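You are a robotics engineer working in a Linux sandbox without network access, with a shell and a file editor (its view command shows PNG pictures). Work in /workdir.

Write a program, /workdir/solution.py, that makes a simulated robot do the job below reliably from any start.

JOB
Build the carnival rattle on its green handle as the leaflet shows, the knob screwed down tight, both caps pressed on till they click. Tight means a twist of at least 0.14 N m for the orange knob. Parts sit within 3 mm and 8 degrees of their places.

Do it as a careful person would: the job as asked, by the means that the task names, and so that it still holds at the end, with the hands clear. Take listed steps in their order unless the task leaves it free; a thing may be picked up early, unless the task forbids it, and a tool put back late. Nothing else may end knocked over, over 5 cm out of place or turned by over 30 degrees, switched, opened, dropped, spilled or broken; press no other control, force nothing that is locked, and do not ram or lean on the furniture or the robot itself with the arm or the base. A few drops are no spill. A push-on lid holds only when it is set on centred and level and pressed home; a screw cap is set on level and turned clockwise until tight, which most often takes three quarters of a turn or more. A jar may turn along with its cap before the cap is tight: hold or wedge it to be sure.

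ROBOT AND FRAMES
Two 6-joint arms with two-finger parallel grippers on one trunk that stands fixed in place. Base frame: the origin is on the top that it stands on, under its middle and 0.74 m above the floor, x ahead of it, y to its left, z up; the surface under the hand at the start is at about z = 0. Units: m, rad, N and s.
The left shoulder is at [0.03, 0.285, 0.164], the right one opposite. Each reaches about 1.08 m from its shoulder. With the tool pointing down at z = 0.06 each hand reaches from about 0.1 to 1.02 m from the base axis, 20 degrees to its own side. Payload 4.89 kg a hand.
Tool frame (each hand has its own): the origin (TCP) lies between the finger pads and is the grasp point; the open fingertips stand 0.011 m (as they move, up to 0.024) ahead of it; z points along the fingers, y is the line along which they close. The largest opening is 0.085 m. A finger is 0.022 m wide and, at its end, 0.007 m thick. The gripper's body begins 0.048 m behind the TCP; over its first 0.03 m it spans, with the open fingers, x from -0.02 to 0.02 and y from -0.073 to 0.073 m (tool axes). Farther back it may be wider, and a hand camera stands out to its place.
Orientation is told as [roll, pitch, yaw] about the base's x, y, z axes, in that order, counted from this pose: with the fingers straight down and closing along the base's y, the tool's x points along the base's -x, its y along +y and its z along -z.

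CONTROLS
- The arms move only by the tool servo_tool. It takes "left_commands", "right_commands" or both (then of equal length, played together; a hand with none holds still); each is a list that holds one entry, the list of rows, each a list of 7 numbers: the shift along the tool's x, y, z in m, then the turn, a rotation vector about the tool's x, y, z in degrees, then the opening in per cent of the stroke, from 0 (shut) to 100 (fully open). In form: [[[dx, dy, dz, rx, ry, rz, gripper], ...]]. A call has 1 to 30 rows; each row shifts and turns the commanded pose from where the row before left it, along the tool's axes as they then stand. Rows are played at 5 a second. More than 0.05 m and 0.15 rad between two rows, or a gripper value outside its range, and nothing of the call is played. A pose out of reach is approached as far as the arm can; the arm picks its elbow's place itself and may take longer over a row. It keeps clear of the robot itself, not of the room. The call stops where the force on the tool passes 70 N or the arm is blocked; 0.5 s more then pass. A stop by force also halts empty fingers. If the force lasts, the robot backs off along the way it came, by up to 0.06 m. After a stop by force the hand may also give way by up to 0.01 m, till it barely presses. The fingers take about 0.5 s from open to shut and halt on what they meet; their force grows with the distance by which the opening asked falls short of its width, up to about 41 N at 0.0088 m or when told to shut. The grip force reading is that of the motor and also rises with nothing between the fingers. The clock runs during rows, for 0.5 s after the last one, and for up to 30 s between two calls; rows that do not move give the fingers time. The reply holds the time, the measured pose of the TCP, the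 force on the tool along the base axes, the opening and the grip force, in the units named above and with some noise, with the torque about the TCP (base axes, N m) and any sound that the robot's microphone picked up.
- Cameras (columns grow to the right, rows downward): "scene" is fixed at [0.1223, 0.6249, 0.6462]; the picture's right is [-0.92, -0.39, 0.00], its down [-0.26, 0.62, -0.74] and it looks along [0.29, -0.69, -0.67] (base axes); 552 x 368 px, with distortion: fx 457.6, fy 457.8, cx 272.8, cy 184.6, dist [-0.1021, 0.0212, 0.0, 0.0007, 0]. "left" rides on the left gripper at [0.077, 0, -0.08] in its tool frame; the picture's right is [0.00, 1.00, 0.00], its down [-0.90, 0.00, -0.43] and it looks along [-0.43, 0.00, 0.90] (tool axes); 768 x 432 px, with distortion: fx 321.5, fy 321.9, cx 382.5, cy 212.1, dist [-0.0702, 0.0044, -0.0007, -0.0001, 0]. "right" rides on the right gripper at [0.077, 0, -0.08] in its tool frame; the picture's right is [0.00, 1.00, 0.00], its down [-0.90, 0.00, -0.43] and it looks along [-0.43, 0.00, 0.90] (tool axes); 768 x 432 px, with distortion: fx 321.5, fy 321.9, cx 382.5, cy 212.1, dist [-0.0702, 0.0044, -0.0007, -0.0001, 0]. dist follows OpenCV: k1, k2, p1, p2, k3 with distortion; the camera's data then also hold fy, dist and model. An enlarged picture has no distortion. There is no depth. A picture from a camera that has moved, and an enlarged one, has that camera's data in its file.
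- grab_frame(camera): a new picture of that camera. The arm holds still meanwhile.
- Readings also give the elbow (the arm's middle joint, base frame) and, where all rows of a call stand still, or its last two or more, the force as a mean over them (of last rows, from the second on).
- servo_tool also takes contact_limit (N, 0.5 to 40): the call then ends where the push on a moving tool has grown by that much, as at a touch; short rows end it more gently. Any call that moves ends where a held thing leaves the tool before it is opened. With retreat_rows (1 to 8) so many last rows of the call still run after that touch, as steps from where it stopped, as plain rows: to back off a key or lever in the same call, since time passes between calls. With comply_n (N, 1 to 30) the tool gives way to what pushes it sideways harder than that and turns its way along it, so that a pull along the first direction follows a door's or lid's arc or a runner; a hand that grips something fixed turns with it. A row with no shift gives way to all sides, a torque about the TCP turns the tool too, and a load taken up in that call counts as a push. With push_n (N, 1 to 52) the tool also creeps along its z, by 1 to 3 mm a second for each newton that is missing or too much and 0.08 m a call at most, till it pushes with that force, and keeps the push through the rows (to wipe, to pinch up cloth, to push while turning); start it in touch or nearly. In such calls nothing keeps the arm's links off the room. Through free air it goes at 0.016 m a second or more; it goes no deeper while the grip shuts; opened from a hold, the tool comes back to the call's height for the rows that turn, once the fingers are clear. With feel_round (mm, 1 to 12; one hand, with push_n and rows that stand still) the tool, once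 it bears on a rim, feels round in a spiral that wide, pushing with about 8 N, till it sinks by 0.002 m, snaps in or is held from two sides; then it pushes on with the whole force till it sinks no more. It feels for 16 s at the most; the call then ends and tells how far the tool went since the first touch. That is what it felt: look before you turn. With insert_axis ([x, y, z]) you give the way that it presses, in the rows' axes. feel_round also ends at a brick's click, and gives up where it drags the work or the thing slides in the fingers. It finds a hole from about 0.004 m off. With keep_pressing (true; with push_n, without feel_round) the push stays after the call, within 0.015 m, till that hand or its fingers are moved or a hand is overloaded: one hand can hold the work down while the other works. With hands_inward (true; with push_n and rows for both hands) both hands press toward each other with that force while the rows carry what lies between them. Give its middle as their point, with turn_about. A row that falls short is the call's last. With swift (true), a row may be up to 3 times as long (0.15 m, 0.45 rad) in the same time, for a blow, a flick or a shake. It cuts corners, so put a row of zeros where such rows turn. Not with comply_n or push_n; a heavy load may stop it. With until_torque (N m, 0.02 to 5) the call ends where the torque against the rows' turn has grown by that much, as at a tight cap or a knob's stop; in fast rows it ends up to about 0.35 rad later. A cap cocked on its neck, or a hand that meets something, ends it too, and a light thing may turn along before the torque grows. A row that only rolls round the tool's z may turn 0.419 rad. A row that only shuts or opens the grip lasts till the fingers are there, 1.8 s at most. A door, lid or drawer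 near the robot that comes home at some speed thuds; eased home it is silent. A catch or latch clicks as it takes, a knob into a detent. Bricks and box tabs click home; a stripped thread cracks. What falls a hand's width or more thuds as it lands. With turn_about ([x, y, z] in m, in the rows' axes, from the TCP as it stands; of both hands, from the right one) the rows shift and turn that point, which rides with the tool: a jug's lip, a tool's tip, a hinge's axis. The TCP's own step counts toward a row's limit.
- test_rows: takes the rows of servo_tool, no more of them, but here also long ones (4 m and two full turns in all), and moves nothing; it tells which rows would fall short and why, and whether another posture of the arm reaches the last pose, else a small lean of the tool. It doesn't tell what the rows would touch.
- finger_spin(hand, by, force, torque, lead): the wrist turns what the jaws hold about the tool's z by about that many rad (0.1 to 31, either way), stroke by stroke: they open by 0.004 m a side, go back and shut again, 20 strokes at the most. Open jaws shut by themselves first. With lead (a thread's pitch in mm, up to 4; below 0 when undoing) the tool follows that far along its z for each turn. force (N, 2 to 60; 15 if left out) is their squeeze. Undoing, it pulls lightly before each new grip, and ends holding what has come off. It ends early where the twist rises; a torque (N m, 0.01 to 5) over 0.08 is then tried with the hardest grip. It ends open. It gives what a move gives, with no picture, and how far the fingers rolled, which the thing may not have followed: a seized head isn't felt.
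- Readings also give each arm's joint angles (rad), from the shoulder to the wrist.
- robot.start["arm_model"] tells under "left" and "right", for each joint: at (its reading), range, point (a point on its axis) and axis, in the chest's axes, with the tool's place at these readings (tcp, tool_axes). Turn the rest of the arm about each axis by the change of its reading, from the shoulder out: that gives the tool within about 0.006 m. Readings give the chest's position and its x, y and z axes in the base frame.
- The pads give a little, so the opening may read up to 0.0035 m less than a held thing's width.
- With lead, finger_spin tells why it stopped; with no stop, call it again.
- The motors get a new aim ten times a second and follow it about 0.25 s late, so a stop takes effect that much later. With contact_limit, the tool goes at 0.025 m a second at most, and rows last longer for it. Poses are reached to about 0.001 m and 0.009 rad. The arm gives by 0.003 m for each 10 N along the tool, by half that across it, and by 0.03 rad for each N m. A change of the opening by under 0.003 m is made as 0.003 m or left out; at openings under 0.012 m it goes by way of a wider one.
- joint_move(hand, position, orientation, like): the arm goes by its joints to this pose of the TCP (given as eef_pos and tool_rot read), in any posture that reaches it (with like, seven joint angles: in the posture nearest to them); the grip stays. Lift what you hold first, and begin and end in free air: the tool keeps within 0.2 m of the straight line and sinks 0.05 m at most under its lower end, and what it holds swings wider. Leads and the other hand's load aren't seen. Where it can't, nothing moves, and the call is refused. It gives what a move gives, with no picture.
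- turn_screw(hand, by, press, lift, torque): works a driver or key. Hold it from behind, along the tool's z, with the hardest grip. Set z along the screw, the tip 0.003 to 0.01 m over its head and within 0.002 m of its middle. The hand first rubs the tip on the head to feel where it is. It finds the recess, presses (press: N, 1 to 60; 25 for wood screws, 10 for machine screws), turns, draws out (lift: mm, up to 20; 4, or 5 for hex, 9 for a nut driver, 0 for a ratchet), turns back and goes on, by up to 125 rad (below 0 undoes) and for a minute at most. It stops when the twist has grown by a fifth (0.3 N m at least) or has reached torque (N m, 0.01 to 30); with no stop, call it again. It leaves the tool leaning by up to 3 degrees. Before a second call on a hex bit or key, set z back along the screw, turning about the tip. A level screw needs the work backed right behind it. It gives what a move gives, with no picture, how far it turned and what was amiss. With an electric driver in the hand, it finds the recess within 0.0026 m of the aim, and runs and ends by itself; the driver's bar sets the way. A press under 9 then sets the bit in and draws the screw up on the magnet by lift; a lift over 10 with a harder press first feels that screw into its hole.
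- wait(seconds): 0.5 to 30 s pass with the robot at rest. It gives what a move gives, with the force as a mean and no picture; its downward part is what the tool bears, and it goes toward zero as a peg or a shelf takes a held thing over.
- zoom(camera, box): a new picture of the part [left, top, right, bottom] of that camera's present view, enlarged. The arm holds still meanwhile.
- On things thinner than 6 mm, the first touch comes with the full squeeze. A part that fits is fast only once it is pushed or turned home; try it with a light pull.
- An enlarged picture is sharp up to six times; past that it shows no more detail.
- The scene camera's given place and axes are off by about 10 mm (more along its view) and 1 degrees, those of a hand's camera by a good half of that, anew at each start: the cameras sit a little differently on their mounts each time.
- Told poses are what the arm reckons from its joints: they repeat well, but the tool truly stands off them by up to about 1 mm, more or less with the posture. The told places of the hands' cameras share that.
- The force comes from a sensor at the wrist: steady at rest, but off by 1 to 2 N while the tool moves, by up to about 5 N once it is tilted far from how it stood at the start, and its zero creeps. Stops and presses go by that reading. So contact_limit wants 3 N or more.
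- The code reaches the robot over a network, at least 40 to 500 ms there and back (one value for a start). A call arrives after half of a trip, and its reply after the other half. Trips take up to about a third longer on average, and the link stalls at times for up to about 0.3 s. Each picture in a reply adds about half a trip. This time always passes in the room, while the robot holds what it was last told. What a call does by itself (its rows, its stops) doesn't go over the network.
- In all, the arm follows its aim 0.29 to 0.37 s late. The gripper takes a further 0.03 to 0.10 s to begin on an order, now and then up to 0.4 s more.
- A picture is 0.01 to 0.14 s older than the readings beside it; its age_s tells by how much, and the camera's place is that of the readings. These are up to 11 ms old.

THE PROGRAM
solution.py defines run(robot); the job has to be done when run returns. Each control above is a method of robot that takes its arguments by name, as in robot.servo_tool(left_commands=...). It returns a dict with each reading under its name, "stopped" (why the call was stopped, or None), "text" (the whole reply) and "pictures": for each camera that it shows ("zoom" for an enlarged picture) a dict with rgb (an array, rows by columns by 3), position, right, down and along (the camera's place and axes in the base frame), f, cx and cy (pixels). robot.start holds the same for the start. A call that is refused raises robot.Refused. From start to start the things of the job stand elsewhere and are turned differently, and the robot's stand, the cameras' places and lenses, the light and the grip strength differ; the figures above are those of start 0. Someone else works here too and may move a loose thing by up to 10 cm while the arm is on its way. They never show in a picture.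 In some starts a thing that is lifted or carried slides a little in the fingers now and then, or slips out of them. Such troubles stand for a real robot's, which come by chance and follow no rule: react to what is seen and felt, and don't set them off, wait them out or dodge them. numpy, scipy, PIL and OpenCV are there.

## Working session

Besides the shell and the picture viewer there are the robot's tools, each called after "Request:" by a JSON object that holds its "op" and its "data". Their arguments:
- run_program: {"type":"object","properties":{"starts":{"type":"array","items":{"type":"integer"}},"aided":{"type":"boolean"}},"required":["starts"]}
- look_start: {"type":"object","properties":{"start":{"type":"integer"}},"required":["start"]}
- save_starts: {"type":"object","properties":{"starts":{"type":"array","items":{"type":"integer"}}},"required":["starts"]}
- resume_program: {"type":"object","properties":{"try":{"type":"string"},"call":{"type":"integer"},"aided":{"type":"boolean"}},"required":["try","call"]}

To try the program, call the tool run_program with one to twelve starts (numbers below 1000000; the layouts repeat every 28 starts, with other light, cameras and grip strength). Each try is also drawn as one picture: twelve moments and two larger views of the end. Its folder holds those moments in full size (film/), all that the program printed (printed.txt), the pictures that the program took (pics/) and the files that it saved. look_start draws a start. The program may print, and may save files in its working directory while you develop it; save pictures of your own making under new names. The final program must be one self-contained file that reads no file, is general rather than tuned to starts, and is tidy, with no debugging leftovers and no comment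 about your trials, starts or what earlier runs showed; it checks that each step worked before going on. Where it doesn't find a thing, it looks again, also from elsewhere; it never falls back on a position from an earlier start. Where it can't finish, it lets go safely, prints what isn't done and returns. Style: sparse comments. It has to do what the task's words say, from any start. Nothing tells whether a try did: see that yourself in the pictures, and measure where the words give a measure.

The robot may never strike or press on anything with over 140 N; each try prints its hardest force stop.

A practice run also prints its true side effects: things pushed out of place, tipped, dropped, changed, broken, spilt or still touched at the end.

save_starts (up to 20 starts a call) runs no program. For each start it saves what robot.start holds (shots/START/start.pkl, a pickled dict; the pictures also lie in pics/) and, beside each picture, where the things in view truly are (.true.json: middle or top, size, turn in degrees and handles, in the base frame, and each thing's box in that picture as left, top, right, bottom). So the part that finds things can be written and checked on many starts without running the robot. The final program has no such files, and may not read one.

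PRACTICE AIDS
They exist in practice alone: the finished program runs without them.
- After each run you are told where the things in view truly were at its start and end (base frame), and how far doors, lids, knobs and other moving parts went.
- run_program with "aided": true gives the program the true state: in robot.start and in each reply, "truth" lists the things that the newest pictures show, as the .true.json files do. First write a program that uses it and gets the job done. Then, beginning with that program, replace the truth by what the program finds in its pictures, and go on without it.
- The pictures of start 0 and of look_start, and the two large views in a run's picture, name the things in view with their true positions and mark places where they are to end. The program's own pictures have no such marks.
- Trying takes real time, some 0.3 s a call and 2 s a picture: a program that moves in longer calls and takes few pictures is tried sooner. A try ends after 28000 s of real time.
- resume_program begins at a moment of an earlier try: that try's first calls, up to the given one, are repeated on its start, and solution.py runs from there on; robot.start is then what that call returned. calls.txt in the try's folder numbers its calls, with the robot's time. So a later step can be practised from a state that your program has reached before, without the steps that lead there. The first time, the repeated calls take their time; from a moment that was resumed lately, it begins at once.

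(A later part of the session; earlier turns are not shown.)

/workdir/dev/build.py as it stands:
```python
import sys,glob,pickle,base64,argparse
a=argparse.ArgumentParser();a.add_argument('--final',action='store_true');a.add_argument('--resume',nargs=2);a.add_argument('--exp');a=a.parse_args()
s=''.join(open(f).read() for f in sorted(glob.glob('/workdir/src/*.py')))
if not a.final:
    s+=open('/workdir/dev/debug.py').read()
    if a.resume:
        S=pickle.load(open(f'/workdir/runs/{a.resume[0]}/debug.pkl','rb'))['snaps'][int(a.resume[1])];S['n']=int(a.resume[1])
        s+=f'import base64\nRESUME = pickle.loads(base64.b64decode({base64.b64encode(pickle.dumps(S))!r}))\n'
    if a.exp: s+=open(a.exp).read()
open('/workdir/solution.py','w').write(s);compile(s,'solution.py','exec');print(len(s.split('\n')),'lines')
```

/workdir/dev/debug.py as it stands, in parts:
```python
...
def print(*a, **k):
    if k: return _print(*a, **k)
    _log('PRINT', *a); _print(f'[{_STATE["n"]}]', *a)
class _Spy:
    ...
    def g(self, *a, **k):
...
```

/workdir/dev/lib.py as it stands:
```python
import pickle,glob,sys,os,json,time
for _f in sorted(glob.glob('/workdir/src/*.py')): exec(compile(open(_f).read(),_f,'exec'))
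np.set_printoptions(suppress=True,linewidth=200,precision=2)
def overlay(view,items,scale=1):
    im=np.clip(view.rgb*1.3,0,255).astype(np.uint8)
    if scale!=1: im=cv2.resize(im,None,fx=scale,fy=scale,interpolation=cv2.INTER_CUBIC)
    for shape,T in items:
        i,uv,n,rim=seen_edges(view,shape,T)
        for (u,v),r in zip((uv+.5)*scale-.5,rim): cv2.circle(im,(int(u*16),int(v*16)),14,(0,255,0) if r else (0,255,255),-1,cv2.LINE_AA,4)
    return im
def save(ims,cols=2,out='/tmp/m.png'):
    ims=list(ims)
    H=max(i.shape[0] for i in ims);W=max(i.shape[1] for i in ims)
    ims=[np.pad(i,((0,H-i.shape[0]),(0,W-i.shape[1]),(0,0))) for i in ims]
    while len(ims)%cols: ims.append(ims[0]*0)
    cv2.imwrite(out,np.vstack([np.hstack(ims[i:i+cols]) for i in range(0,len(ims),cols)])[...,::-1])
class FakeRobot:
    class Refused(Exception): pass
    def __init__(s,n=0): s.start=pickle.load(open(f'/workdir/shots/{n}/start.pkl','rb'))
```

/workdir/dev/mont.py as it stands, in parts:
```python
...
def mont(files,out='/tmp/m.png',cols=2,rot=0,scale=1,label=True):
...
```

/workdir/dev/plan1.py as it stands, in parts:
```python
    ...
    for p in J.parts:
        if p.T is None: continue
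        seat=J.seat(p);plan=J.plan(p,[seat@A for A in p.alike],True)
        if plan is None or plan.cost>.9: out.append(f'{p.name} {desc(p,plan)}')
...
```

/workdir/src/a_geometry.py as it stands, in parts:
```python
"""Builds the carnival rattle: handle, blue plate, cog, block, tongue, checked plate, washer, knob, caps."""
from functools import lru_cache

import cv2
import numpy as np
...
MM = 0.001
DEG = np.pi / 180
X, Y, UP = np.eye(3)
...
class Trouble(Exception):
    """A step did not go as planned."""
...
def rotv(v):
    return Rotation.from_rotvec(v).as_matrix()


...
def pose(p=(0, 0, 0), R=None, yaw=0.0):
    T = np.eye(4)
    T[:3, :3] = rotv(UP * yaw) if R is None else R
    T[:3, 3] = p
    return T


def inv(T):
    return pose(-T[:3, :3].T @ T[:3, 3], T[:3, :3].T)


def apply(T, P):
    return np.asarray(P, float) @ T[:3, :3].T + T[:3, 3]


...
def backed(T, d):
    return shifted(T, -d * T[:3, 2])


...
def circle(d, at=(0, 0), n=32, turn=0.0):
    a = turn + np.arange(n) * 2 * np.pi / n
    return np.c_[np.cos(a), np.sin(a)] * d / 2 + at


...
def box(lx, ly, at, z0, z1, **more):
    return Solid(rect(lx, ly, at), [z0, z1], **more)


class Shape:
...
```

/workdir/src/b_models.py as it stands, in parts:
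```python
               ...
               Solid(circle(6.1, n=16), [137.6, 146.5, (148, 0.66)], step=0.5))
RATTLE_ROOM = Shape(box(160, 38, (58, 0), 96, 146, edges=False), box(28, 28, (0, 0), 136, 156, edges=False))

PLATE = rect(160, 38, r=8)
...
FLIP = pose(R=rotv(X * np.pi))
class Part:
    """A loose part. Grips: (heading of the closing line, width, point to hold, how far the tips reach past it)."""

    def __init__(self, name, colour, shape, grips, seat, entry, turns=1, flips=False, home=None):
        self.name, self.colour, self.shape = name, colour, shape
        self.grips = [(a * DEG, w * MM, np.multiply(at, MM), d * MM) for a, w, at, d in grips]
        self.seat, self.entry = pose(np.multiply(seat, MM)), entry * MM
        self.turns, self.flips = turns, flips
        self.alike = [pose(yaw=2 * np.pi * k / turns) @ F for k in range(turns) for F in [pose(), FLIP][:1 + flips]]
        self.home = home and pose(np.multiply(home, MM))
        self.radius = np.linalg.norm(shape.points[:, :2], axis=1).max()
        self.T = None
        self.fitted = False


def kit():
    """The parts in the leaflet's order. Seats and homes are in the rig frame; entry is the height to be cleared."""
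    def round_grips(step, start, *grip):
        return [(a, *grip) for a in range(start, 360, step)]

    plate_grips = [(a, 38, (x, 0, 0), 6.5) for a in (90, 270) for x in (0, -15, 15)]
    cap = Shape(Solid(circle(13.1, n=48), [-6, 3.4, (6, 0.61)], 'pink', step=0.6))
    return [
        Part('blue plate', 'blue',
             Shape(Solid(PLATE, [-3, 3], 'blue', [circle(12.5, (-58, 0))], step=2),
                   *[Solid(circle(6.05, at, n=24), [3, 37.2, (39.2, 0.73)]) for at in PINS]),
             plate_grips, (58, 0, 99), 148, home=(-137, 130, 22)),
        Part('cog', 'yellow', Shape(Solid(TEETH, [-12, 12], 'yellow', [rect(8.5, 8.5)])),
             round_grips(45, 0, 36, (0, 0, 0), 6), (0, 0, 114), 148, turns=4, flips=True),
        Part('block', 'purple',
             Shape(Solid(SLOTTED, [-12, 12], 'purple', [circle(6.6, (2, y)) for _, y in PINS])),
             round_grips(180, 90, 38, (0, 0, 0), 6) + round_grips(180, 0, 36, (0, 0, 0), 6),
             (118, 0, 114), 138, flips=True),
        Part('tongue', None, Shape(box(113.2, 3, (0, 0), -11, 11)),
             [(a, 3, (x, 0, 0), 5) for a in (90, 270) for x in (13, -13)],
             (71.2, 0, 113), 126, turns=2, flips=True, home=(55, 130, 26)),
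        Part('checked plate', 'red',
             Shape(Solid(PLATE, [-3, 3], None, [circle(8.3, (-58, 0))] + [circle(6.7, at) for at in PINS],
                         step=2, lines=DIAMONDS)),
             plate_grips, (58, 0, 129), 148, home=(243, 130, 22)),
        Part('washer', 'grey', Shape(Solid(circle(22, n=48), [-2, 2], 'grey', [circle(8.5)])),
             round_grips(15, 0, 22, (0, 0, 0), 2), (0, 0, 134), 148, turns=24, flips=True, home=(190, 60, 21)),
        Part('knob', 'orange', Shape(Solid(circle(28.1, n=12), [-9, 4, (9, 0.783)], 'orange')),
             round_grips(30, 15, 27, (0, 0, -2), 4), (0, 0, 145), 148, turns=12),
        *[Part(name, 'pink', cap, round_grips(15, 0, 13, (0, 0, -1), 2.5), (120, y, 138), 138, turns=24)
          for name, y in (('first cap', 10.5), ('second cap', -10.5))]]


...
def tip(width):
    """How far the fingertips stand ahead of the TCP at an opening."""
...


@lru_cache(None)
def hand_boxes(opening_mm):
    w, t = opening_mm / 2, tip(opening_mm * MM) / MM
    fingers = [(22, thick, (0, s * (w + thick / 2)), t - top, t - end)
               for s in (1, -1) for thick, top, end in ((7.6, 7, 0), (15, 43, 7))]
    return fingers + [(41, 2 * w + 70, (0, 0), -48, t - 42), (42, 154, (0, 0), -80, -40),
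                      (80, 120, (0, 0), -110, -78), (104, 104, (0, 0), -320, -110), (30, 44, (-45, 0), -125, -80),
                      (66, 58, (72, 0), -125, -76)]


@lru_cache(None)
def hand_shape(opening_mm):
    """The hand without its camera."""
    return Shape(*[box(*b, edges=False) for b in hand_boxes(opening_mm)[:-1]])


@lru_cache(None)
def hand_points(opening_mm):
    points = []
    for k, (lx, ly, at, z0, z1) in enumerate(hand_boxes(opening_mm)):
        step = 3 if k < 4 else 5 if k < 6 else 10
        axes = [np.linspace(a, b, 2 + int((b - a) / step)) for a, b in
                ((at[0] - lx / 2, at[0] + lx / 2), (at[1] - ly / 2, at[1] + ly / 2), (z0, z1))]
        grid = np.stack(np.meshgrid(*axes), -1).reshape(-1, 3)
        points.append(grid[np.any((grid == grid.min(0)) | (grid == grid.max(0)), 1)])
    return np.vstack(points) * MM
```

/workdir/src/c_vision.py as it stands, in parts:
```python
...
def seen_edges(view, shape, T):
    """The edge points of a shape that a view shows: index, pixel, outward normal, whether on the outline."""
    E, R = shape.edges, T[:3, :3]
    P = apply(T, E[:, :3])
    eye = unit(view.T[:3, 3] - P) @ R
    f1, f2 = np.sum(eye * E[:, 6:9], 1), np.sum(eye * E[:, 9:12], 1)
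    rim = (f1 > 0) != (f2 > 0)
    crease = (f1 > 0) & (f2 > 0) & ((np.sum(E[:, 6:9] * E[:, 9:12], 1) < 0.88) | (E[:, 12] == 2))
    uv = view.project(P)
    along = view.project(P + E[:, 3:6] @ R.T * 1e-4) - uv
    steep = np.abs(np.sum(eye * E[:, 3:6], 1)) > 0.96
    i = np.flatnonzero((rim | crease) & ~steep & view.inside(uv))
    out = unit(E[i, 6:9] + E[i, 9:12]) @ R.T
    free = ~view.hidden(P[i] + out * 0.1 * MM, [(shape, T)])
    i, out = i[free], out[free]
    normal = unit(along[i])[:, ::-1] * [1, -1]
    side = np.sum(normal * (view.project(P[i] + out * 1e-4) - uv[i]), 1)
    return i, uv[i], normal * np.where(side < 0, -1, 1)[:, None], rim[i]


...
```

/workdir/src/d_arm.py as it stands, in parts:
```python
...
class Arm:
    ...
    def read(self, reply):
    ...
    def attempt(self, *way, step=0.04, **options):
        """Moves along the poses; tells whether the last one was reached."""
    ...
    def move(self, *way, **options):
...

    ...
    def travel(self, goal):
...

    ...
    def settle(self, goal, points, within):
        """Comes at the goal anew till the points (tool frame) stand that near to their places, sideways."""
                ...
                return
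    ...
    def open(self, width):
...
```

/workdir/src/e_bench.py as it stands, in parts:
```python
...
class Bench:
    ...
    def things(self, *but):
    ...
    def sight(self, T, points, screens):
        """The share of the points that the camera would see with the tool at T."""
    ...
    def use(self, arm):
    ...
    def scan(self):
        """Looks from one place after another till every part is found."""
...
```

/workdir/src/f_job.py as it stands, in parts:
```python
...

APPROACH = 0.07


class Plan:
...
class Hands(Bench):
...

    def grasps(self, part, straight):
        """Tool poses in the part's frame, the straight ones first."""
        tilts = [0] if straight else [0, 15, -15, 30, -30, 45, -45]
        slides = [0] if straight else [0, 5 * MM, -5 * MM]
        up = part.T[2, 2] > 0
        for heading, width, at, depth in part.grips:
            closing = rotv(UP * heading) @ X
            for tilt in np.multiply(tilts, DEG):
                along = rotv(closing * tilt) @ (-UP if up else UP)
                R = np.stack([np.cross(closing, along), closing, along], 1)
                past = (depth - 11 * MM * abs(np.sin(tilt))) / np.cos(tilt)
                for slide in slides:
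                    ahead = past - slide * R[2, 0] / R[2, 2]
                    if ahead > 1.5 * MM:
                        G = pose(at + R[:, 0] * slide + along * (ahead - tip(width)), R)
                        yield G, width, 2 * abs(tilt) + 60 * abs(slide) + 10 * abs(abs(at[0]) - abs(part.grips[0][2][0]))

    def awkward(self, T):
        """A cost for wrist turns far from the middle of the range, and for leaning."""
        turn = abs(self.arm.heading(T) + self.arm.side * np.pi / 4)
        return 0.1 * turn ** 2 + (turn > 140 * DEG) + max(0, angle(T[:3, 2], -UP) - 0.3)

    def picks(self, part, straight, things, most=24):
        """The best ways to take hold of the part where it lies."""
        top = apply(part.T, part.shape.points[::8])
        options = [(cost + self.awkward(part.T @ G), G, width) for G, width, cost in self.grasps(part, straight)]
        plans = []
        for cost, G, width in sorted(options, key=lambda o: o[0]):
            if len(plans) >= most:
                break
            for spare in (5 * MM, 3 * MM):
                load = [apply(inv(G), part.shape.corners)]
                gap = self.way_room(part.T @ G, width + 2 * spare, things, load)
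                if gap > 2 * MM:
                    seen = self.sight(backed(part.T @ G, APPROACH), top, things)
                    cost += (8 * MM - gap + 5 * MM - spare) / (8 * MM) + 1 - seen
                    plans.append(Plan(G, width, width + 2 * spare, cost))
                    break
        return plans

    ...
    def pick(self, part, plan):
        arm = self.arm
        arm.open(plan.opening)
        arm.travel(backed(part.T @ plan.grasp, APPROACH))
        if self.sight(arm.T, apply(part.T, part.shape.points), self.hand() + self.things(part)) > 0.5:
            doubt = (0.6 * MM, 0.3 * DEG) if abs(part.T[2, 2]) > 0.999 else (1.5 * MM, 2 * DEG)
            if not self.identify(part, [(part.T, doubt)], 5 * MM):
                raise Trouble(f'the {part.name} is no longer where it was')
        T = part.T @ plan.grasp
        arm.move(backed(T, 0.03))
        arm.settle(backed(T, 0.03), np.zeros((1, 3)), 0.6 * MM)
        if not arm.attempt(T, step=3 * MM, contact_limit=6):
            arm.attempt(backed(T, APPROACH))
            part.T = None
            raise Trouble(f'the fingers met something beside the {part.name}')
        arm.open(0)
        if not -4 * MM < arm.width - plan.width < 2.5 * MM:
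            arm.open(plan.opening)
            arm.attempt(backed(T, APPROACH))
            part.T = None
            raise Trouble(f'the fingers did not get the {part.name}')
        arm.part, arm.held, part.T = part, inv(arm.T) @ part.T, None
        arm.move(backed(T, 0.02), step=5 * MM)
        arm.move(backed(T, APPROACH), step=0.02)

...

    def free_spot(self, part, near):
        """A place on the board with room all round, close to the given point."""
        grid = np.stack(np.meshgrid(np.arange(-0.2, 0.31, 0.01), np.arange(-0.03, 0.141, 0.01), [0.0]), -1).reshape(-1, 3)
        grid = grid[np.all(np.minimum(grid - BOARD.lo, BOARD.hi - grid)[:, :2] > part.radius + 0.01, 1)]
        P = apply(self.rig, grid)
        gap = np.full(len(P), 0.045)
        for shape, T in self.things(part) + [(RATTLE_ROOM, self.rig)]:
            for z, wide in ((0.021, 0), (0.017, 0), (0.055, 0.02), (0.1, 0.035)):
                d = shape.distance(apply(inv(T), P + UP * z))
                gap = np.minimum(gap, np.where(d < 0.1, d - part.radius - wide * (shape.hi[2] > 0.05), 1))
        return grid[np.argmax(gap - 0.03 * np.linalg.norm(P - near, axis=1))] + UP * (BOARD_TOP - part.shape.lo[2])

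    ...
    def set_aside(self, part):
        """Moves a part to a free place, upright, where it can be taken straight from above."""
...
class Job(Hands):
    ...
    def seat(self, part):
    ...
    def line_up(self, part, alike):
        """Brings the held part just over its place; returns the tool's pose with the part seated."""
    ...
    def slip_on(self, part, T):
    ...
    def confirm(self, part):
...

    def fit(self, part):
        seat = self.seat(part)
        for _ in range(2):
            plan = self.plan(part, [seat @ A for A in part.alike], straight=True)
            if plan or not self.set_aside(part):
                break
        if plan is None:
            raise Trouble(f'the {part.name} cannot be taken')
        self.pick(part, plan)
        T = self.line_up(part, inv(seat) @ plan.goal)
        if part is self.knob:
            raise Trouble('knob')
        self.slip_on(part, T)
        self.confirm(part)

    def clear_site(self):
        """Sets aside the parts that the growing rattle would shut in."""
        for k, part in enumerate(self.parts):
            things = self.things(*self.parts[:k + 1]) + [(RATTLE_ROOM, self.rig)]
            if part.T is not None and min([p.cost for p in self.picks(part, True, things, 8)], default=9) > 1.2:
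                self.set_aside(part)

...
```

```bash
cd /workdir; python3 - <<'E'
import re
s=open('src/b_models.py').read()
s=s.replace('''RATTLE_ROOM = Shape(box(160, 38, (58, 0), 96, 146, edges=False), box(28, 28, (0, 0), 136, 156, edges=False))
''','')
s=s.replace('''Grips: (heading of the closing line, width, point to hold, how far the tips reach past it)."""''','''Grips: (heading of the closing line, width, x, height of the fingertips, top of the held face)."""''')
s=s.replace("[(a * DEG, w * MM, np.multiply(at, MM), d * MM) for a, w, at, d in grips]","[(g[0] * DEG, *np.multiply(g[1:], MM)) for g in grips]")
s=s.replace("(a, 38, (x, 0, 0), 6.5)","(a, 38, x, -6.5, 3)").replace("36, (0, 0, 0), 6)","36, 0, -6, 12)").replace("38, (0, 0, 0), 6)","38, 0, -6, 12)")
s=s.replace("(a, 3, (x, 0, 0), 5)","(a, 3, x, -5, 11)").replace("22, (0, 0, 0), 2)","22, 0, -2, 2)").replace("27, (0, 0, -2), 4)","27, 0, -6, 4)").replace("13, (0, 0, -1), 2.5)","13, 0, -3.5, 3.4)")
a=s.index("@lru_cache(None)\ndef hand_boxes")
s=s[:a]+'''def hand_boxes(opening_mm):
    """Fingers, knuckles and palm."""
    w, t = opening_mm / 2, tip(opening_mm * MM) / MM
    fingers = [(22, thick, (0, s * (w + thick / 2)), t - top, t - end)
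               for s in (1, -1) for thick, top, end in ((7.6, 7, 0), (15, 43, 7))]
    return fingers + [(40, 2 * w + 70, (0, 0), -48, t - 42), (41, 150, (0, 0), -80, -40)]


@lru_cache(None)
def hand_shape(opening_mm):
    return Shape(*[box(*b, edges=False) for b in hand_boxes(opening_mm)])


@lru_cache(None)
def hand_points(opening_mm):
    """Points on the hand, its camera and the wrist."""
    def shell(lx, ly, at, z0, z1, step):
        axes = [np.linspace(a, b, 2 + int((b - a) / step)) for a, b in
                ((at[0] - lx / 2, at[0] + lx / 2), (at[1] - ly / 2, at[1] + ly / 2), (z0, z1))]
        grid = np.stack(np.meshgrid(*axes), -1).reshape(-1, 3)
        return grid[np.any((grid == grid.min(0)) | (grid == grid.max(0)), 1)]

    body = [(60, 96, (0, 0), -100, -80), (28, 40, (-44, 0), -124, -82), (70, 54, (67, 0), -122, -78)]
    points = [shell(*b, 3 if k < 4 else 6) for k, b in enumerate(hand_boxes(opening_mm) + body)]
    points += [np.c_[circle(np.interp(z, (135, 190), (80, 110))), np.full(32, -z)] for z in range(90, 320, 9)]
    return np.vstack(points) * MM
'''
open('src/b_models.py','w').write(s)
s=open('src/f_job.py').read()
a=s.index("    def grasps(");b=s.index("    def awkward")
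s=s[:a]+'''    def grasps(self, part, straight):
        """Tool poses in the part's frame, each with its width and a cost."""
        tilts = np.array([0] if straight else [0, 7, -7, 14, -14, 22, -22, 32, -32, 45, -45]) * DEG
        slides = np.array([0] if straight else [0, 4, -4, 8, -8]) * MM
        upright = pose() if part.T[2, 2] > 0 else FLIP
        for heading, width, x, low, top in part.grips:
            closing = rotv(UP * heading) @ X
            for tilt, slide in product(tilts, slides):
                along = rotv(closing * tilt) @ -UP
                R = np.stack([np.cross(closing, along), closing, along], 1)
                corner = min(low, part.shape.lo[2] + 2 * MM) if tilt else low
                tips = np.r_[x, 0, corner + 11 * MM * abs(R[2, 0])] + slide * R[:, 0] * [1, 1, 0]
                held = top - (tips[2] - slide * R[2, 0])
                if held > 3.9 * MM and (abs(slide) < 5 * MM or slide * R[2, 0] > MM):
                    cost = 2 * abs(tilt) + 50 * abs(slide) + 10 * abs(abs(x) - abs(part.grips[0][2]))
                    yield upright @ pose(tips - along * tip(width), R), width, cost + max(0, 1 - held / (6 * MM))

'''+s[b:]
s=s.replace("self.things(part) + [(RATTLE_ROOM, self.rig)]","self.things(part) + self.to_come(self.parts)")
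s=s.replace("self.things(*self.parts[:k + 1]) + [(RATTLE_ROOM, self.rig)]","self.things(*self.parts[:k + 1]) + self.to_come(self.parts[:k])")
s=s.replace('''    def free_spot(''','''    def to_come(self, parts):
        return [(p.shape, self.rig @ p.seat) for p in parts]

    def free_spot(''')
open('src/f_job.py','w').write(s)
s=open('src/a_geometry.py').read()
s=s.replace("from functools import lru_cache\n","from functools import lru_cache\nfrom itertools import product\n")
open('src/a_geometry.py','w').write(s)
s=open('dev/plan1.py').read()
s=s.replace("        if p.T is None: continue\n","        if p.T is None: p.T=J.seat(p);continue\n")
open('dev/plan1.py','w').write(s)
E
python3 dev/plan1.py $(seq 0 13) > /tmp/a.txt 2>&1 & python3 dev/plan1.py $(seq 14 27) > /tmp/b.txt 2>&1; wait; cat /tmp/a.txt /tmp/b.txt | sed 's/ to \[[^]]*\]//g'
```

```text
0 2s cog r183/0 c1.2 | second cap r-124/0 c2.4
1 7s ASIDE knob l-67/0 c0.0 | ASIDE first cap l-51/14 c1.4 | ASIDE second cap l-46/0 c0.0
2 5s ASIDE block r0/12 c0.6 | ASIDE knob r7/14 c0.5 | ASIDE first cap l-131/7 c0.5
3 7s CANNOT ASIDE knob | ASIDE first cap l-94/0 c0.1 | knob NONE
4 6s ASIDE knob l-55/0 c0.0 | ASIDE first cap r31/0 c0.0 | ASIDE second cap r114/14 c1.3
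5 4s ASIDE cog l-150/7 c0.6 | ASIDE knob r11/0 c0.0 | ASIDE first cap r46/0 c0.0
6 2s 
7 3s ASIDE knob r93/14 c0.6
8 4s ASIDE knob r71/0 c0.0 | ASIDE first cap r28/7 c0.4 | ASIDE second cap r55/0 c0.0
9 5s ASIDE cog l89/7 c1.2 | ASIDE knob l-86/0 c0.1
10 3s ASIDE knob r99/0 c0.3 | ASIDE first cap r51/7 c0.3
11 7s CANNOT ASIDE first cap | first cap NONE
12 2s ASIDE knob l-118/7 c0.4
13 3s ASIDE knob l-61/0 c0.8
14 7s ASIDE cog l-72/7 c0.5 | ASIDE first cap l-179/14 c1.2 | ASIDE second cap r61/0 c0.0
15 3s ASIDE knob r85/0 c0.2
16 7s ASIDE knob l94/0 c0.6 | ASIDE first cap l-174/14 c1.2 | ASIDE second cap r111/0 c0.2
17 1s first cap r181/0 c1.1
18 5s ASIDE second cap r64/7 c0.9
19 1s knob r153/0 c1.1
20 1s ASIDE knob r58/0 c0.0
21 6s ASIDE knob r-39/0 c0.4 | ASIDE first cap r57/0 c0.0 | ASIDE second cap r102/0 c0.3
22 2s ASIDE knob r5/0 c0.3
23 6s ASIDE knob l20/0 c0.1 | ASIDE first cap l-61/14 c0.9
24 1s 
25 7s CANNOT ASIDE first cap | first cap NONE
26 3s ASIDE first cap r11/7 c0.3
27 7s ASIDE cog r93/0 c0.3 | ASIDE knob r46/14 c0.5 | ASIDE first cap r100/0 c0.4
```

```bash
cd /workdir; python3 - <<'E'
s=open('src/f_job.py').read()
s=s.replace("[0, 7, -7, 14, -14, 22, -22, 32, -32, 45, -45]","[0, 6, -6, 10, -10, 14, -14, 21, -21, 32, -32, 45, -45]").replace("[0, 4, -4, 8, -8]","[0, 2.5, -2.5, 5, -5, 8, -8]")
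s=s.replace("abs(slide) < 5 * MM","abs(slide) < 6 * MM").replace("part.shape.lo[2] + 2 * MM) if tilt","part.shape.lo[2] + 1.8 * MM) if tilt")
s=s.replace("load = [apply(inv(G), part.shape.corners)]","load = [apply(inv(G), part.shape.points[::6] * 0.8)]")
open('src/f_job.py','w').write(s)
E
python3 dev/plan1.py 3 11 25 0 1 | sed 's/ to \[[^]]*\]//g'; python3 dev/build.py
```

```text
3 7s ASIDE knob r95/6 c2.0 | ASIDE first cap l-94/0 c0.1
11 7s ASIDE first cap r91/10 c1.4
25 13s CANNOT ASIDE first cap | first cap NONE
0 2s cog r183/0 c1.2 | second cap r-124/0 c2.4
1 10s ASIDE knob l-67/0 c0.0 | ASIDE first cap l-51/14 c1.3 | ASIDE second cap l-46/0 c0.0
1251 lines
```

Request:
{"op": "run_program", "data": {"starts": [0]}}

```text
start 0: the program ran to its end; ended at 93 s after 53 calls; force stops 0; side effects: none; picture: runs/009_start0/film.png
truly, at the start (base frame, m): blue side plate middle [0.368, 0.122, 0.04], turned -90.0 degrees; yellow cog middle [0.288, -0.091, 0.023], turned -177.0 degrees; purple slotted block middle [0.269, 0.228, 0.023], turned -84.0 degrees; thin wooden tongue middle [0.368, -0.07, 0.026], turned -90.0 degrees; red checked side plate middle [0.368, -0.258, 0.022], turned -90.0 degrees; white washer middle [0.298, -0.205, 0.021], turned -90.0 degrees; orange knob middle [0.319, -0.248, 0.02], turned 16.0 degrees; pink cap middle [0.347, 0.002, 0.017], turned 171.0 degrees; pink cap middle [0.316, 0.002, 0.017], turned 161.0 degrees; rattle leaflet middle [0.549, 0.009, 0.133], turned -92.0 degrees; rattle handle middle [0.238, -0.015, 0.082], turned -90.0 degrees
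truly, at the end (base frame, m): blue side plate middle [0.368, 0.122, 0.04], turned -90.0 degrees; yellow cog middle [0.303, -0.145, 0.023], turned -177.0 degrees; purple slotted block middle [0.269, 0.228, 0.023], turned -84.0 degrees; thin wooden tongue middle [0.368, -0.07, 0.026], turned -90.0 degrees; red checked side plate middle [0.368, -0.258, 0.022], turned -90.0 degrees; white washer middle [0.298, -0.205, 0.021], turned -90.0 degrees; orange knob middle [0.319, -0.248, 0.02], turned 16.0 degrees; pink cap middle [0.347, 0.002, 0.017], turned 171.0 degrees; pink cap middle [0.316, 0.002, 0.017], turned 161.0 degrees; rattle handle middle [0.238, -0.015, 0.082], turned -90.0 degrees; rattle work board middle [0.293, -0.07, 0.05], turned -90.0 degrees; rattle leaflet middle [0.549, 0.009, 0.133], turned -92.0 degrees
[53] Not done: the fingers did not get the cog
[53] end 93 s, cpu 6
```

```bash
cd /workdir; cat runs/009_start0/log.txt | cut -c1-260; cat > dev/v.py <<'E'
import sys,glob
sys.path.insert(0,'/workdir/dev');from mont import mont
run=sys.argv[1];lo,hi=int(sys.argv[2]),int(sys.argv[3]);c=int(sys.argv[4]) if len(sys.argv)>4 else 3
f=[x for x in sorted(glob.glob(f'/workdir/runs/{run}/v*.jpg')) if lo<=int(x[-8:-4])<=hi]
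mont(f,cols=c,scale=min(1,2/c),label=False)
E
python3 dev/v.py 009_start0 18 60 4
```

```text
[1 4s]   servo r 15  p [ 420.5 -680.2  380.4] r [0.1 0.1 0. ] F [0.1 1.  0.7] M [-0.14  0.02  0.  ] w 0.0852  
[1 4s] > find_rig
[2 5s]   servo l 2  p [531.1 178.2 327.7] r [-0.1 -0.1  0. ] F [0.1 0.3 0. ] M [-0.05  0.01 -0.01] w 0.0852  
[3 8s]   servo l 8  p [351.1  50.1 326.8] r [-0.1 22.2 -0.2] F [1.1 0.  0. ] M [ 0.    0.16 -0.01] w 0.0852  
[4 8s]    fit 4 find_rig 0.87 500 (array([0.  , 0.  , 7.44]), array([-0.44, -0.13, -0.  ]))
[4 8s] > calibrate
[5 10s]   servo l 2  p [351.2  50.1 326.8] r [-0.1 22.2 -0.2] F [ 1.2 -0.4  0. ] M [ 0.06  0.18 -0.03] w 0.0852  
[6 13s]   servo l 9  p [256.  -81.8 209.8] r [-0.1  0.1 -0.1] F [-0.3 -0.2  0. ] M [ 0.04 -0.04 -0.01] w 0.0852  
[8 17s]   servo l 15  p [226.3 -82.2 209.8] r [-0.2  0.  89.9] F [ 0.5 -0.2  0.1] M [0.03 0.06 0.  ] w 0.0852  
[8 17s]    fit 7 calibrate 0.85 458 (array([-1.39, -0.08,  1.11]), array([-1.08, -0.6 , -0.14]))
[10 22s]   servo l 16  p [266.9 -52.6 259.8] r [-19.9   9.8  -1.6] F [ 0.4 -0.1 -0.8] M [-0.03  0.05 -0.04] w 0.0852  
[10 22s]    fit 9 calibrate 0.91 324 (array([ 4.4 , 18.14,  0.06]), array([ 0.62, -1.23, -0.24]))
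[12 25s]   servo l 9  p [265.9 -82.4 209.6] r [-18.5  17.5 -47.9] F [ 0.7 -0.5  0.3] M [ 0.05  0.07 -0.02] w 0.0852  
[12 25s]    fit 11 calibrate 0.84 450 (array([-1.43, -0.34,  4.53]), array([-1.06, -0.57, -0.4 ]))
[14 28s]   servo l 10  p [225.9 -82.  210.3] r [  0.1   0.  -89.8] F [ 0.1  0.1 -0.2] M [0.   0.   0.01] w 0.0852  
[14 28s]    fit 13 calibrate 0.96 370 (array([-11.41,   0.53,   6.28]), array([-1.18,  0.4 , -0.41]))
[15 28s]    fit 15 calibrate 0.97 317 (array([-11.77,  -6.4 ,   2.36]), array([-0.54,  1.06,  0.01]))
[15 28s] mount [ 71.06   3.9  -78.35] rig [237.1  -14.34   0.54] -89.71967356051148
[15 28s] > scan
[16 30s]   servo l 2  p [226.  -82.  210.4] r [  0.1   0.  -89.7] F [0.1 0.  0. ] M [ 0.01 -0.01  0.01] w 0.0852  
[17 34s]   servo l 17  p [333.7 -67.9 300.7] r [-0.2 21.9  0. ] F [ 0.5 -0.5 -0.4] M [ 0.05  0.08 -0.03] w 0.0852  
[18 34s] >> identify:blue plate
[19 34s]    fit 19 scan/identify:blue plate 0.85 502 (array([-136.86,  129.79,   22.39]), array([-0.03, -0.03, -0.04]))
[19 34s] >> identify:checked plate
[20 34s]    fit 20 scan/identify:checked plate 0.96 776 (array([243.  , 130.  ,  22.05]), array([0.  , 0.05, 0.04]))
[20 34s] >> identify:tongue
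[21 34s]    fit 21 scan/identify:tongue 0.96 324 (array([ 55.12, 130.13,  26.04]), array([ 0.31, -0.  ,  0.02]))
[21 34s] >> identify:block
[22 34s]    fit 22 scan/identify:block 0.98 429 (array([-243.14,   30.48,   23.34]), array([-0.02,  0.11,  5.95]))
[22 34s] >> identify:cog
[23 34s]    fit 23 scan/identify:cog 1.0 281 (array([76.1 , 49.97, 23.14]), array([-0.03, -0.  ,  3.03]))
[23 34s] >> identify:knob
[24 34s]    fit 24 scan/identify:knob 0.58 289 (array([233.59,  81.15,  19.99]), array([ 0.04, -0.03, 16.47]))
[24 34s] >> identify:washer
[25 34s]    fit 25 scan/identify:washer 0.97 134 (array([190.23,  60.05,  21.09]), array([-0.  , -0.03,  0.  ]))
[25 34s] >> identify:first cap
[26 34s]    fit 26 scan/identify:first cap 0.82 119 (array([-16.9 , 108.85,  17.04]), array([0.01, 0.02, 0.  ]))
[26 34s] >> identify:second cap
[27 34s]    fit 27 scan/identify:second cap 0.83 118 (array([-16.84,  77.97,  17.04]), array([ 0.  ,  0.02, -0.  ]))
[28 46s]   servo l 23  p [420.7 680.7 381.1] r [0.2 0.1 0.1] F [ 0.  -0.3  0.1] M [ 0.06 -0.02 -0.03] w 0.0852  
[28 46s] >> calibrate
[29 47s]   servo r 2  p [ 420.7 -679.9  380.4] r [0.  0.1 0. ] F [-0.1  0.7  0.6] M [-0.09 -0.01  0.  ] w 0.0852  
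[30 52s]   servo r 22  p [267.3 -74.  210.6] r [-0.1  0.   0. ] F [0.  0.9 0.8] M [-0.12 -0.01  0.01] w 0.0852  
[32 57s]   servo r 15  p [237.1 -74.5 210.3] r [  0.   -0.2 -89.8] F [0.5 0.6 1. ] M [-0.09  0.06  0.  ] w 0.0852  
[32 57s]    fit 31 scan/calibrate 0.94 448 (array([ 8.16, -0.67, -1.48]), array([ 0.32, -0.39, -0.51]))
[34 61s]   servo r 16  p [ 277.4 -104.3  260.6] r [20.1  9.9  1.8] F [0.5 0.5 1.1] M [-0.12  0.05  0.05] w 0.0852  
[34 61s]    fit 33 scan/calibrate 0.98 357 (array([-1.  , -6.02, -1.35]), array([-0.26, -0.32, -0.46]))
[36 64s]   servo r 9  p [277.1 -74.  210.2] r [18.3 17.3 47.7] F [1.7 0.6 0.7] M [-0.11  0.18  0.05] w 0.0852  
[36 64s]    fit 35 scan/calibrate 0.98 296 (array([ 8.25, -1.37, -3.2 ]), array([ 0.1 , -0.35, -0.5 ]))
[38 68s]   servo r 10  p [237.  -74.6 210.6] r [-0.1 -0.2 90.2] F [0.3 0.5 1.4] M [-0.07  0.03  0.01] w 0.0852  
[38 68s]    fit 37 scan/calibrate 0.96 368 (array([ 7.53,  4.21, -2.43]), array([ 0.37, -0.17, -0.47]))
[39 68s]    fit 39 scan/calibrate 0.96 322 (array([ 1.77,  7.48, -0.12]), array([ 0.35,  0.27, -0.28]))
[39 68s] mount [ 73.81   3.07 -82.22] rig [237.82 -15.25   0.09] -89.91843579993854
[40 69s]   servo r 2  p [237.1 -74.6 210.5] r [-0.1 -0.1 90.2] F [0.6 0.7 1.2] M [-0.09  0.09  0.  ] w 0.0852  
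[41 73s]   servo r 16  p [ 385.4 -217.2  276.4] r [-0.1 22.  -0.3] F [2.  1.1 0.9] M [-0.18  0.22  0.05] w 0.0852  
[42 73s] >> identify:knob
[43 73s]    fit 43 scan/identify:knob 0.9 191 (array([232.85,  80.76,  20.11]), array([-0.11, -0.1 , 16.64]))
[43 73s] > clear_site
[43 73s] >> set_aside:cog
[43 73s] >>> plan:cog
[44 73s] plan right cost 0.28 pick 93 lean 6 put 30 open 0.010000000000000002
[44 73s] >>> pick:cog
[45 77s]   servo r 2  p [ 385.4 -217.2  276.3] r [-0.1 22.  -0.2] F [1.9 1.1 1. ] M [-0.18  0.21  0.05] w 0.0459  
[46 81s]   servo r 18  p [286.6 -80.6 107.1] r [ 0.   6.1 93.4] F [0.8 0.7 0.5] M [-0.09  0.09 -0.02] w 0.0459  
[46 81s] >>>> identify:cog
[47 81s]    fit 47 pick:cog/identify:cog 0.96 454 (array([76.08, 49.79, 23.55]), array([-0.15,  0.  ,  2.99]))
[48 83s]   servo r 3  p [287.9 -86.6  67.4] r [ 0.1  6.1 92.9] F [0.1 0.5 0.9] M [-0.06  0.02  0.  ] w 0.0459  
[49 85s]   servo r 4  p [288.  -85.3  67.1] r [ 0.1  6.1 93.3] F [0.2 0.4 0.5] M [-0.04  0.02 -0.01] w 0.0459  
[50 88s]   servo r 11 {'contact_limit': 6} p [288.  -88.5  37.1] r [ 0.1  6.1 92.8] F [-0.3  1.   1. ] M [-0.12 -0.05  0.  ] w 0.0459  
[51 90s]   servo r 2  p [288.  -88.5  37. ] r [ 0.1  6.1 92.8] F [-0.2  1.   0.9] M [-0.14 -0.03  0.  ] w 0.0  
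[52 91s]   servo r 2  p [288.  -88.5  37. ] r [ 0.1  6.1 92.8] F [-0.3  1.2  1.1] M [-0.15 -0.05  0.  ] w 0.0459  
[53 93s]   servo r 3  p [287.3 -81.8 107.4] r [ 0.   6.1 92.8] F [0.4 1.  0.5] M [-0.13  0.05 -0.01] w 0.0459  
[53 93s] TROUBLE the fingers did not get the cog
[53 93s] PRINT Not done: the fingers did not get the cog
[53 93s] PRINT end 93 s, cpu 6
```

View /tmp/m.png

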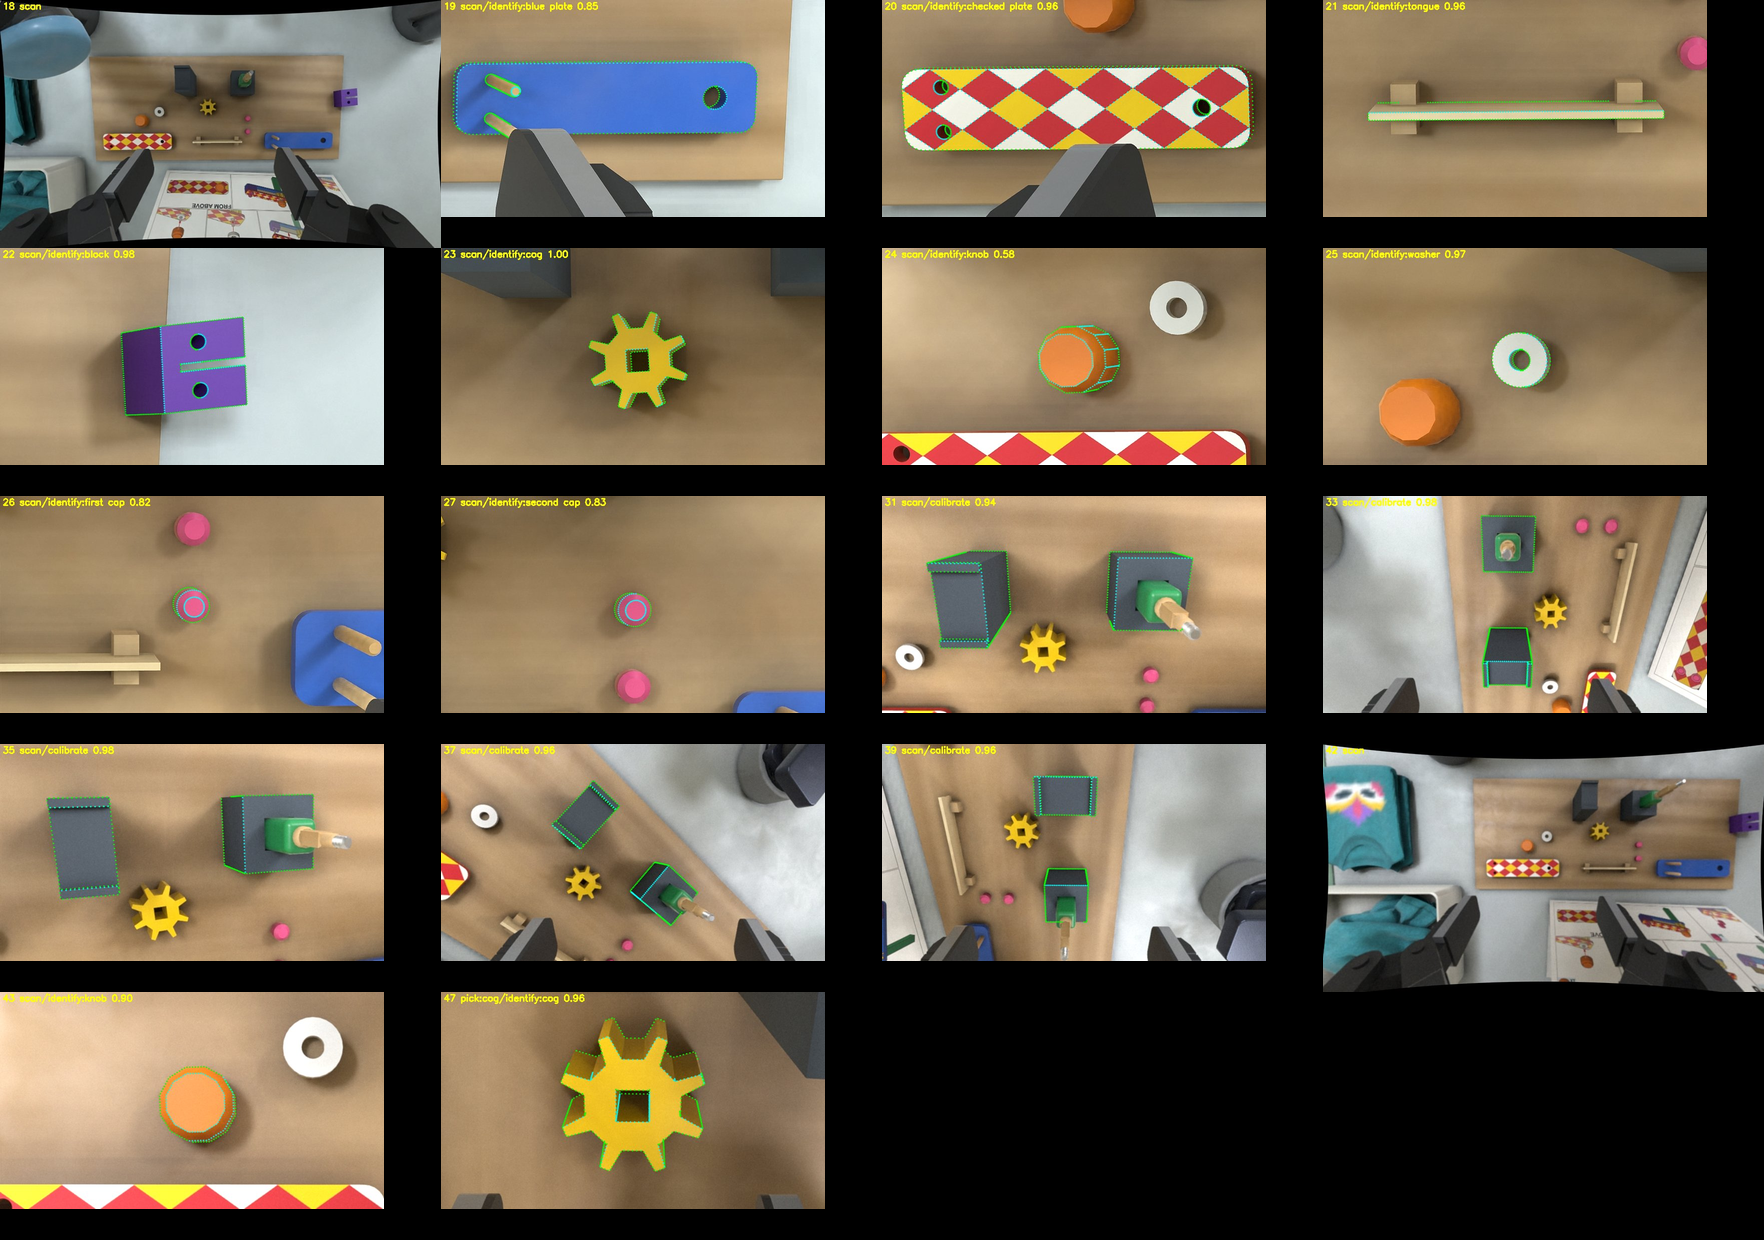

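```bash
cd /workdir; python3 - <<'E'
s=open('src/c_vision.py').read()
s=s.replace("< 0.88) |","< 0.85) |")
open('src/c_vision.py','w').write(s)
s=open('src/f_job.py').read()
s=s.replace('''        arm.travel(backed(part.T @ plan.grasp, APPROACH))
        if self.sight''','''        arm.travel(backed(part.T @ plan.grasp, APPROACH))
        arm.move(backed(part.T @ plan.grasp, STAND_OFF), step=5 * MM, contact_limit=6)
        if self.sight''')
s=s.replace('''        arm.move(backed(T, 0.03))
        arm.settle(backed(T, 0.03), np.zeros((1, 3)), 0.6 * MM)
''','''        arm.settle(backed(T, STAND_OFF), np.zeros((1, 3)), 0.6 * MM)
''')
s=s.replace("APPROACH = 0.07\n","APPROACH = 0.07\nSTAND_OFF = 0.026\n")
s=s.replace("self.sight(backed(part.T @ G, APPROACH), top, things)","self.sight(backed(part.T @ G, STAND_OFF), top, things)")
a=s.index("    def fit(self, part)")
s=s[:a]+'''    def fetch(self, part):
        for _ in range(2):
            plan = self.plan(part, [self.seat(part) @ A for A in part.alike], straight=True)
            if plan or not self.set_aside(part):
                break
        if plan is None:
            raise Trouble(f'the {part.name} cannot be taken')
        self.alike = inv(self.seat(part)) @ plan.goal
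        self.pick(part, plan)

    def fit(self, part):
        if self.arm.part is not part:
            self.fetch(part)
        T = self.line_up(part, self.alike)
        if part is self.knob:
            raise RuntimeError('knob')
        self.slip_on(part, T)
        self.confirm(part)

    def clear_site(self, part):
        """Sets a part aside if the growing rattle would shut it in."""
        earlier = self.parts[:self.parts.index(part)]
        things = self.things(part, *earlier) + self.to_come(earlier)
        if min([p.cost for p in self.picks(part, True, things, 8)], default=9) > 1.2:
            self.set_aside(part)

    def recover(self):
        arm = self.arm
        if arm.part and arm.width < 1.5 * MM:
            arm.part = None
        arm.attempt(backed(arm.T, 0.02), step=5 * MM)
        arm.attempt(backed(arm.aim, APPROACH - 0.02))

    def persist(self, step, part):
        for _ in range(4):
            try:
                if self.arm.part is None:
                    self.scan()
                    if part.T is None:
                        raise Trouble(f'the {part.name} was not found')
                return step(part)
            except Trouble as why:
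                print('Trying again:', why)
                self.recover()
        raise Trouble(f'the {part.name} is not fitted')

    def build(self):
        self.use(self.left)
        for part in self.parts:
            self.persist(self.clear_site, part)
        for part in self.parts:
            self.persist(self.fit, part)


def run(robot):
    try:
        Job(robot).build()
    except Trouble as why:
        print('Not done:', why)
'''
open('src/f_job.py','w').write(s)
E
python3 dev/build.py
```

```text
1275 lines
```

Request:
{"op": "run_program", "data": {"starts": [0,6]}}

```text
start 0: the program ran to its end; ended at 277 s after 145 calls; force stops 0; side effects: none; picture: runs/010_start0/film.png
truly, at the start (base frame, m): blue side plate middle [0.368, 0.122, 0.04], turned -90.0 degrees; yellow cog middle [0.288, -0.091, 0.023], turned -177.0 degrees; purple slotted block middle [0.269, 0.228, 0.023], turned -84.0 degrees; thin wooden tongue middle [0.368, -0.07, 0.026], turned -90.0 degrees; red checked side plate middle [0.368, -0.258, 0.022], turned -90.0 degrees; white washer middle [0.298, -0.205, 0.021], turned -90.0 degrees; orange knob middle [0.319, -0.248, 0.02], turned 16.0 degrees; pink cap middle [0.347, 0.002, 0.017], turned 171.0 degrees; pink cap middle [0.316, 0.002, 0.017], turned 161.0 degrees; rattle leaflet middle [0.549, 0.009, 0.133], turned -92.0 degrees; rattle handle middle [0.238, -0.015, 0.082], turned -90.0 degrees
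truly, at the end (base frame, m): blue side plate middle [0.238, -0.073, 0.117], turned -90.0 degrees; yellow cog middle [0.288, -0.091, 0.023], turned -177.0 degrees; purple slotted block middle [0.269, 0.228, 0.023], turned -84.0 degrees; thin wooden tongue middle [0.368, -0.07, 0.026], turned -90.0 degrees; red checked side plate middle [0.368, -0.258, 0.022], turned -90.0 degrees; white washer middle [0.298, -0.205, 0.021], turned -90.0 degrees; orange knob middle [0.319, -0.248, 0.02], turned 16.0 degrees; pink cap middle [0.347, 0.002, 0.017], turned 171.0 degrees; pink cap middle [0.316, 0.002, 0.017], turned 161.0 degrees; rattle handle middle [0.238, -0.015, 0.082], turned -90.0 degrees; rattle work board middle [0.293, -0.07, 0.05], turned -90.0 degrees; rattle leaflet middle [0.549, 0.009, 0.133], turned -92.0 degrees
[41] Trying again: the blue plate did not go on
[52] blue plate confirm 0.98 [-0.2   0.05  0.24]
[74] Trying again: the right camera could not be calibrated
[97] Trying again: the right camera could not be calibrated
[120] Trying again: the right camera could not be calibrated
[143] Trying again: the right camera could not be calibrated
[145] Not done: the cog is not fitted
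[145] end 277 s, cpu 13

start 6: the program ran to its end; ended at 46 s after 25 calls; force stops 3, the hardest at 111 N; side effects: none; picture: runs/010_start6/film.png
truly, at the start (base frame, m): blue side plate middle [0.318, 0.122, 0.04], turned -90.0 degrees; yellow cog middle [0.199, 0.081, 0.023], turned -122.0 degrees; thin wooden tongue middle [0.318, -0.07, 0.026], turned -90.0 degrees; red checked side plate middle [0.318, -0.258, 0.022], turned -90.0 degrees; white washer middle [0.248, -0.205, 0.021], turned -90.0 degrees; orange knob middle [0.154, -0.272, 0.02], turned 106.0 degrees; pink cap middle [0.249, 0.087, 0.017], turned 155.0 degrees; pink cap middle [0.286, -0.1, 0.017], turned -166.0 degrees; rattle leaflet middle [0.509, -0.159, 0.133], turned -83.0 degrees; teal painting t-shirt middle [0.47, -0.564, 0.036], its own corners (two of the hem, then the upper outer ends) [[0.549, -0.56, 0.005], [0.477, -0.568, 0.005], [0.421, -0.466, 0.005], [0.525, -0.641, 0.005]], the middle of its top edge [0.386, -0.541, 0.009], 20% lying open; shirt basket middle [0.473, -0.555, 0.045], turned 90.0 degrees
truly, at the end (base frame, m): blue side plate middle [0.3, 0.127, 0.04], turned -90.0 degrees; yellow cog middle [0.184, 0.083, 0.023], turned -120.0 degrees; purple slotted block middle [0.169, 0.201, 0.023], turned 70.0 degrees; thin wooden tongue middle [0.305, -0.064, 0.026], turned -88.0 degrees; red checked side plate middle [0.313, -0.252, 0.022], turned -88.0 degrees; white washer middle [0.241, -0.201, 0.021], turned -88.0 degrees; orange knob middle [0.148, -0.272, 0.02], turned 108.0 degrees; pink cap middle [0.234, 0.09, 0.017], turned 157.0 degrees; pink cap middle [0.276, -0.095, 0.017], turned -164.0 degrees; rattle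 leaflet middle [0.5, -0.173, 0.133], turned -75.0 degrees; teal painting t-shirt middle [0.472, -0.597, 0.035], its own corners (two of the hem, then the upper outer ends) [[0.551, -0.593, 0.005], [0.479, -0.599, 0.005], [0.423, -0.497, 0.005], [0.526, -0.673, 0.005]], the middle of its top edge [0.388, -0.572, 0.009], 21% lying open; shirt basket middle [0.475, -0.586, 0.045], turned 90.0 degrees; folded teal t-shirt middle [0.213, -0.605, 0.031], turned -89.0 degrees; folded teal t-shirt middle [0.223, -0.601, 0.01], turned -91.0 degrees; rattle work board middle [0.23, -0.066, 0.05], turned -88.0 degrees
[25] Not done: the left camera could not be calibrated
[25] end 45 s, cpu 3
```

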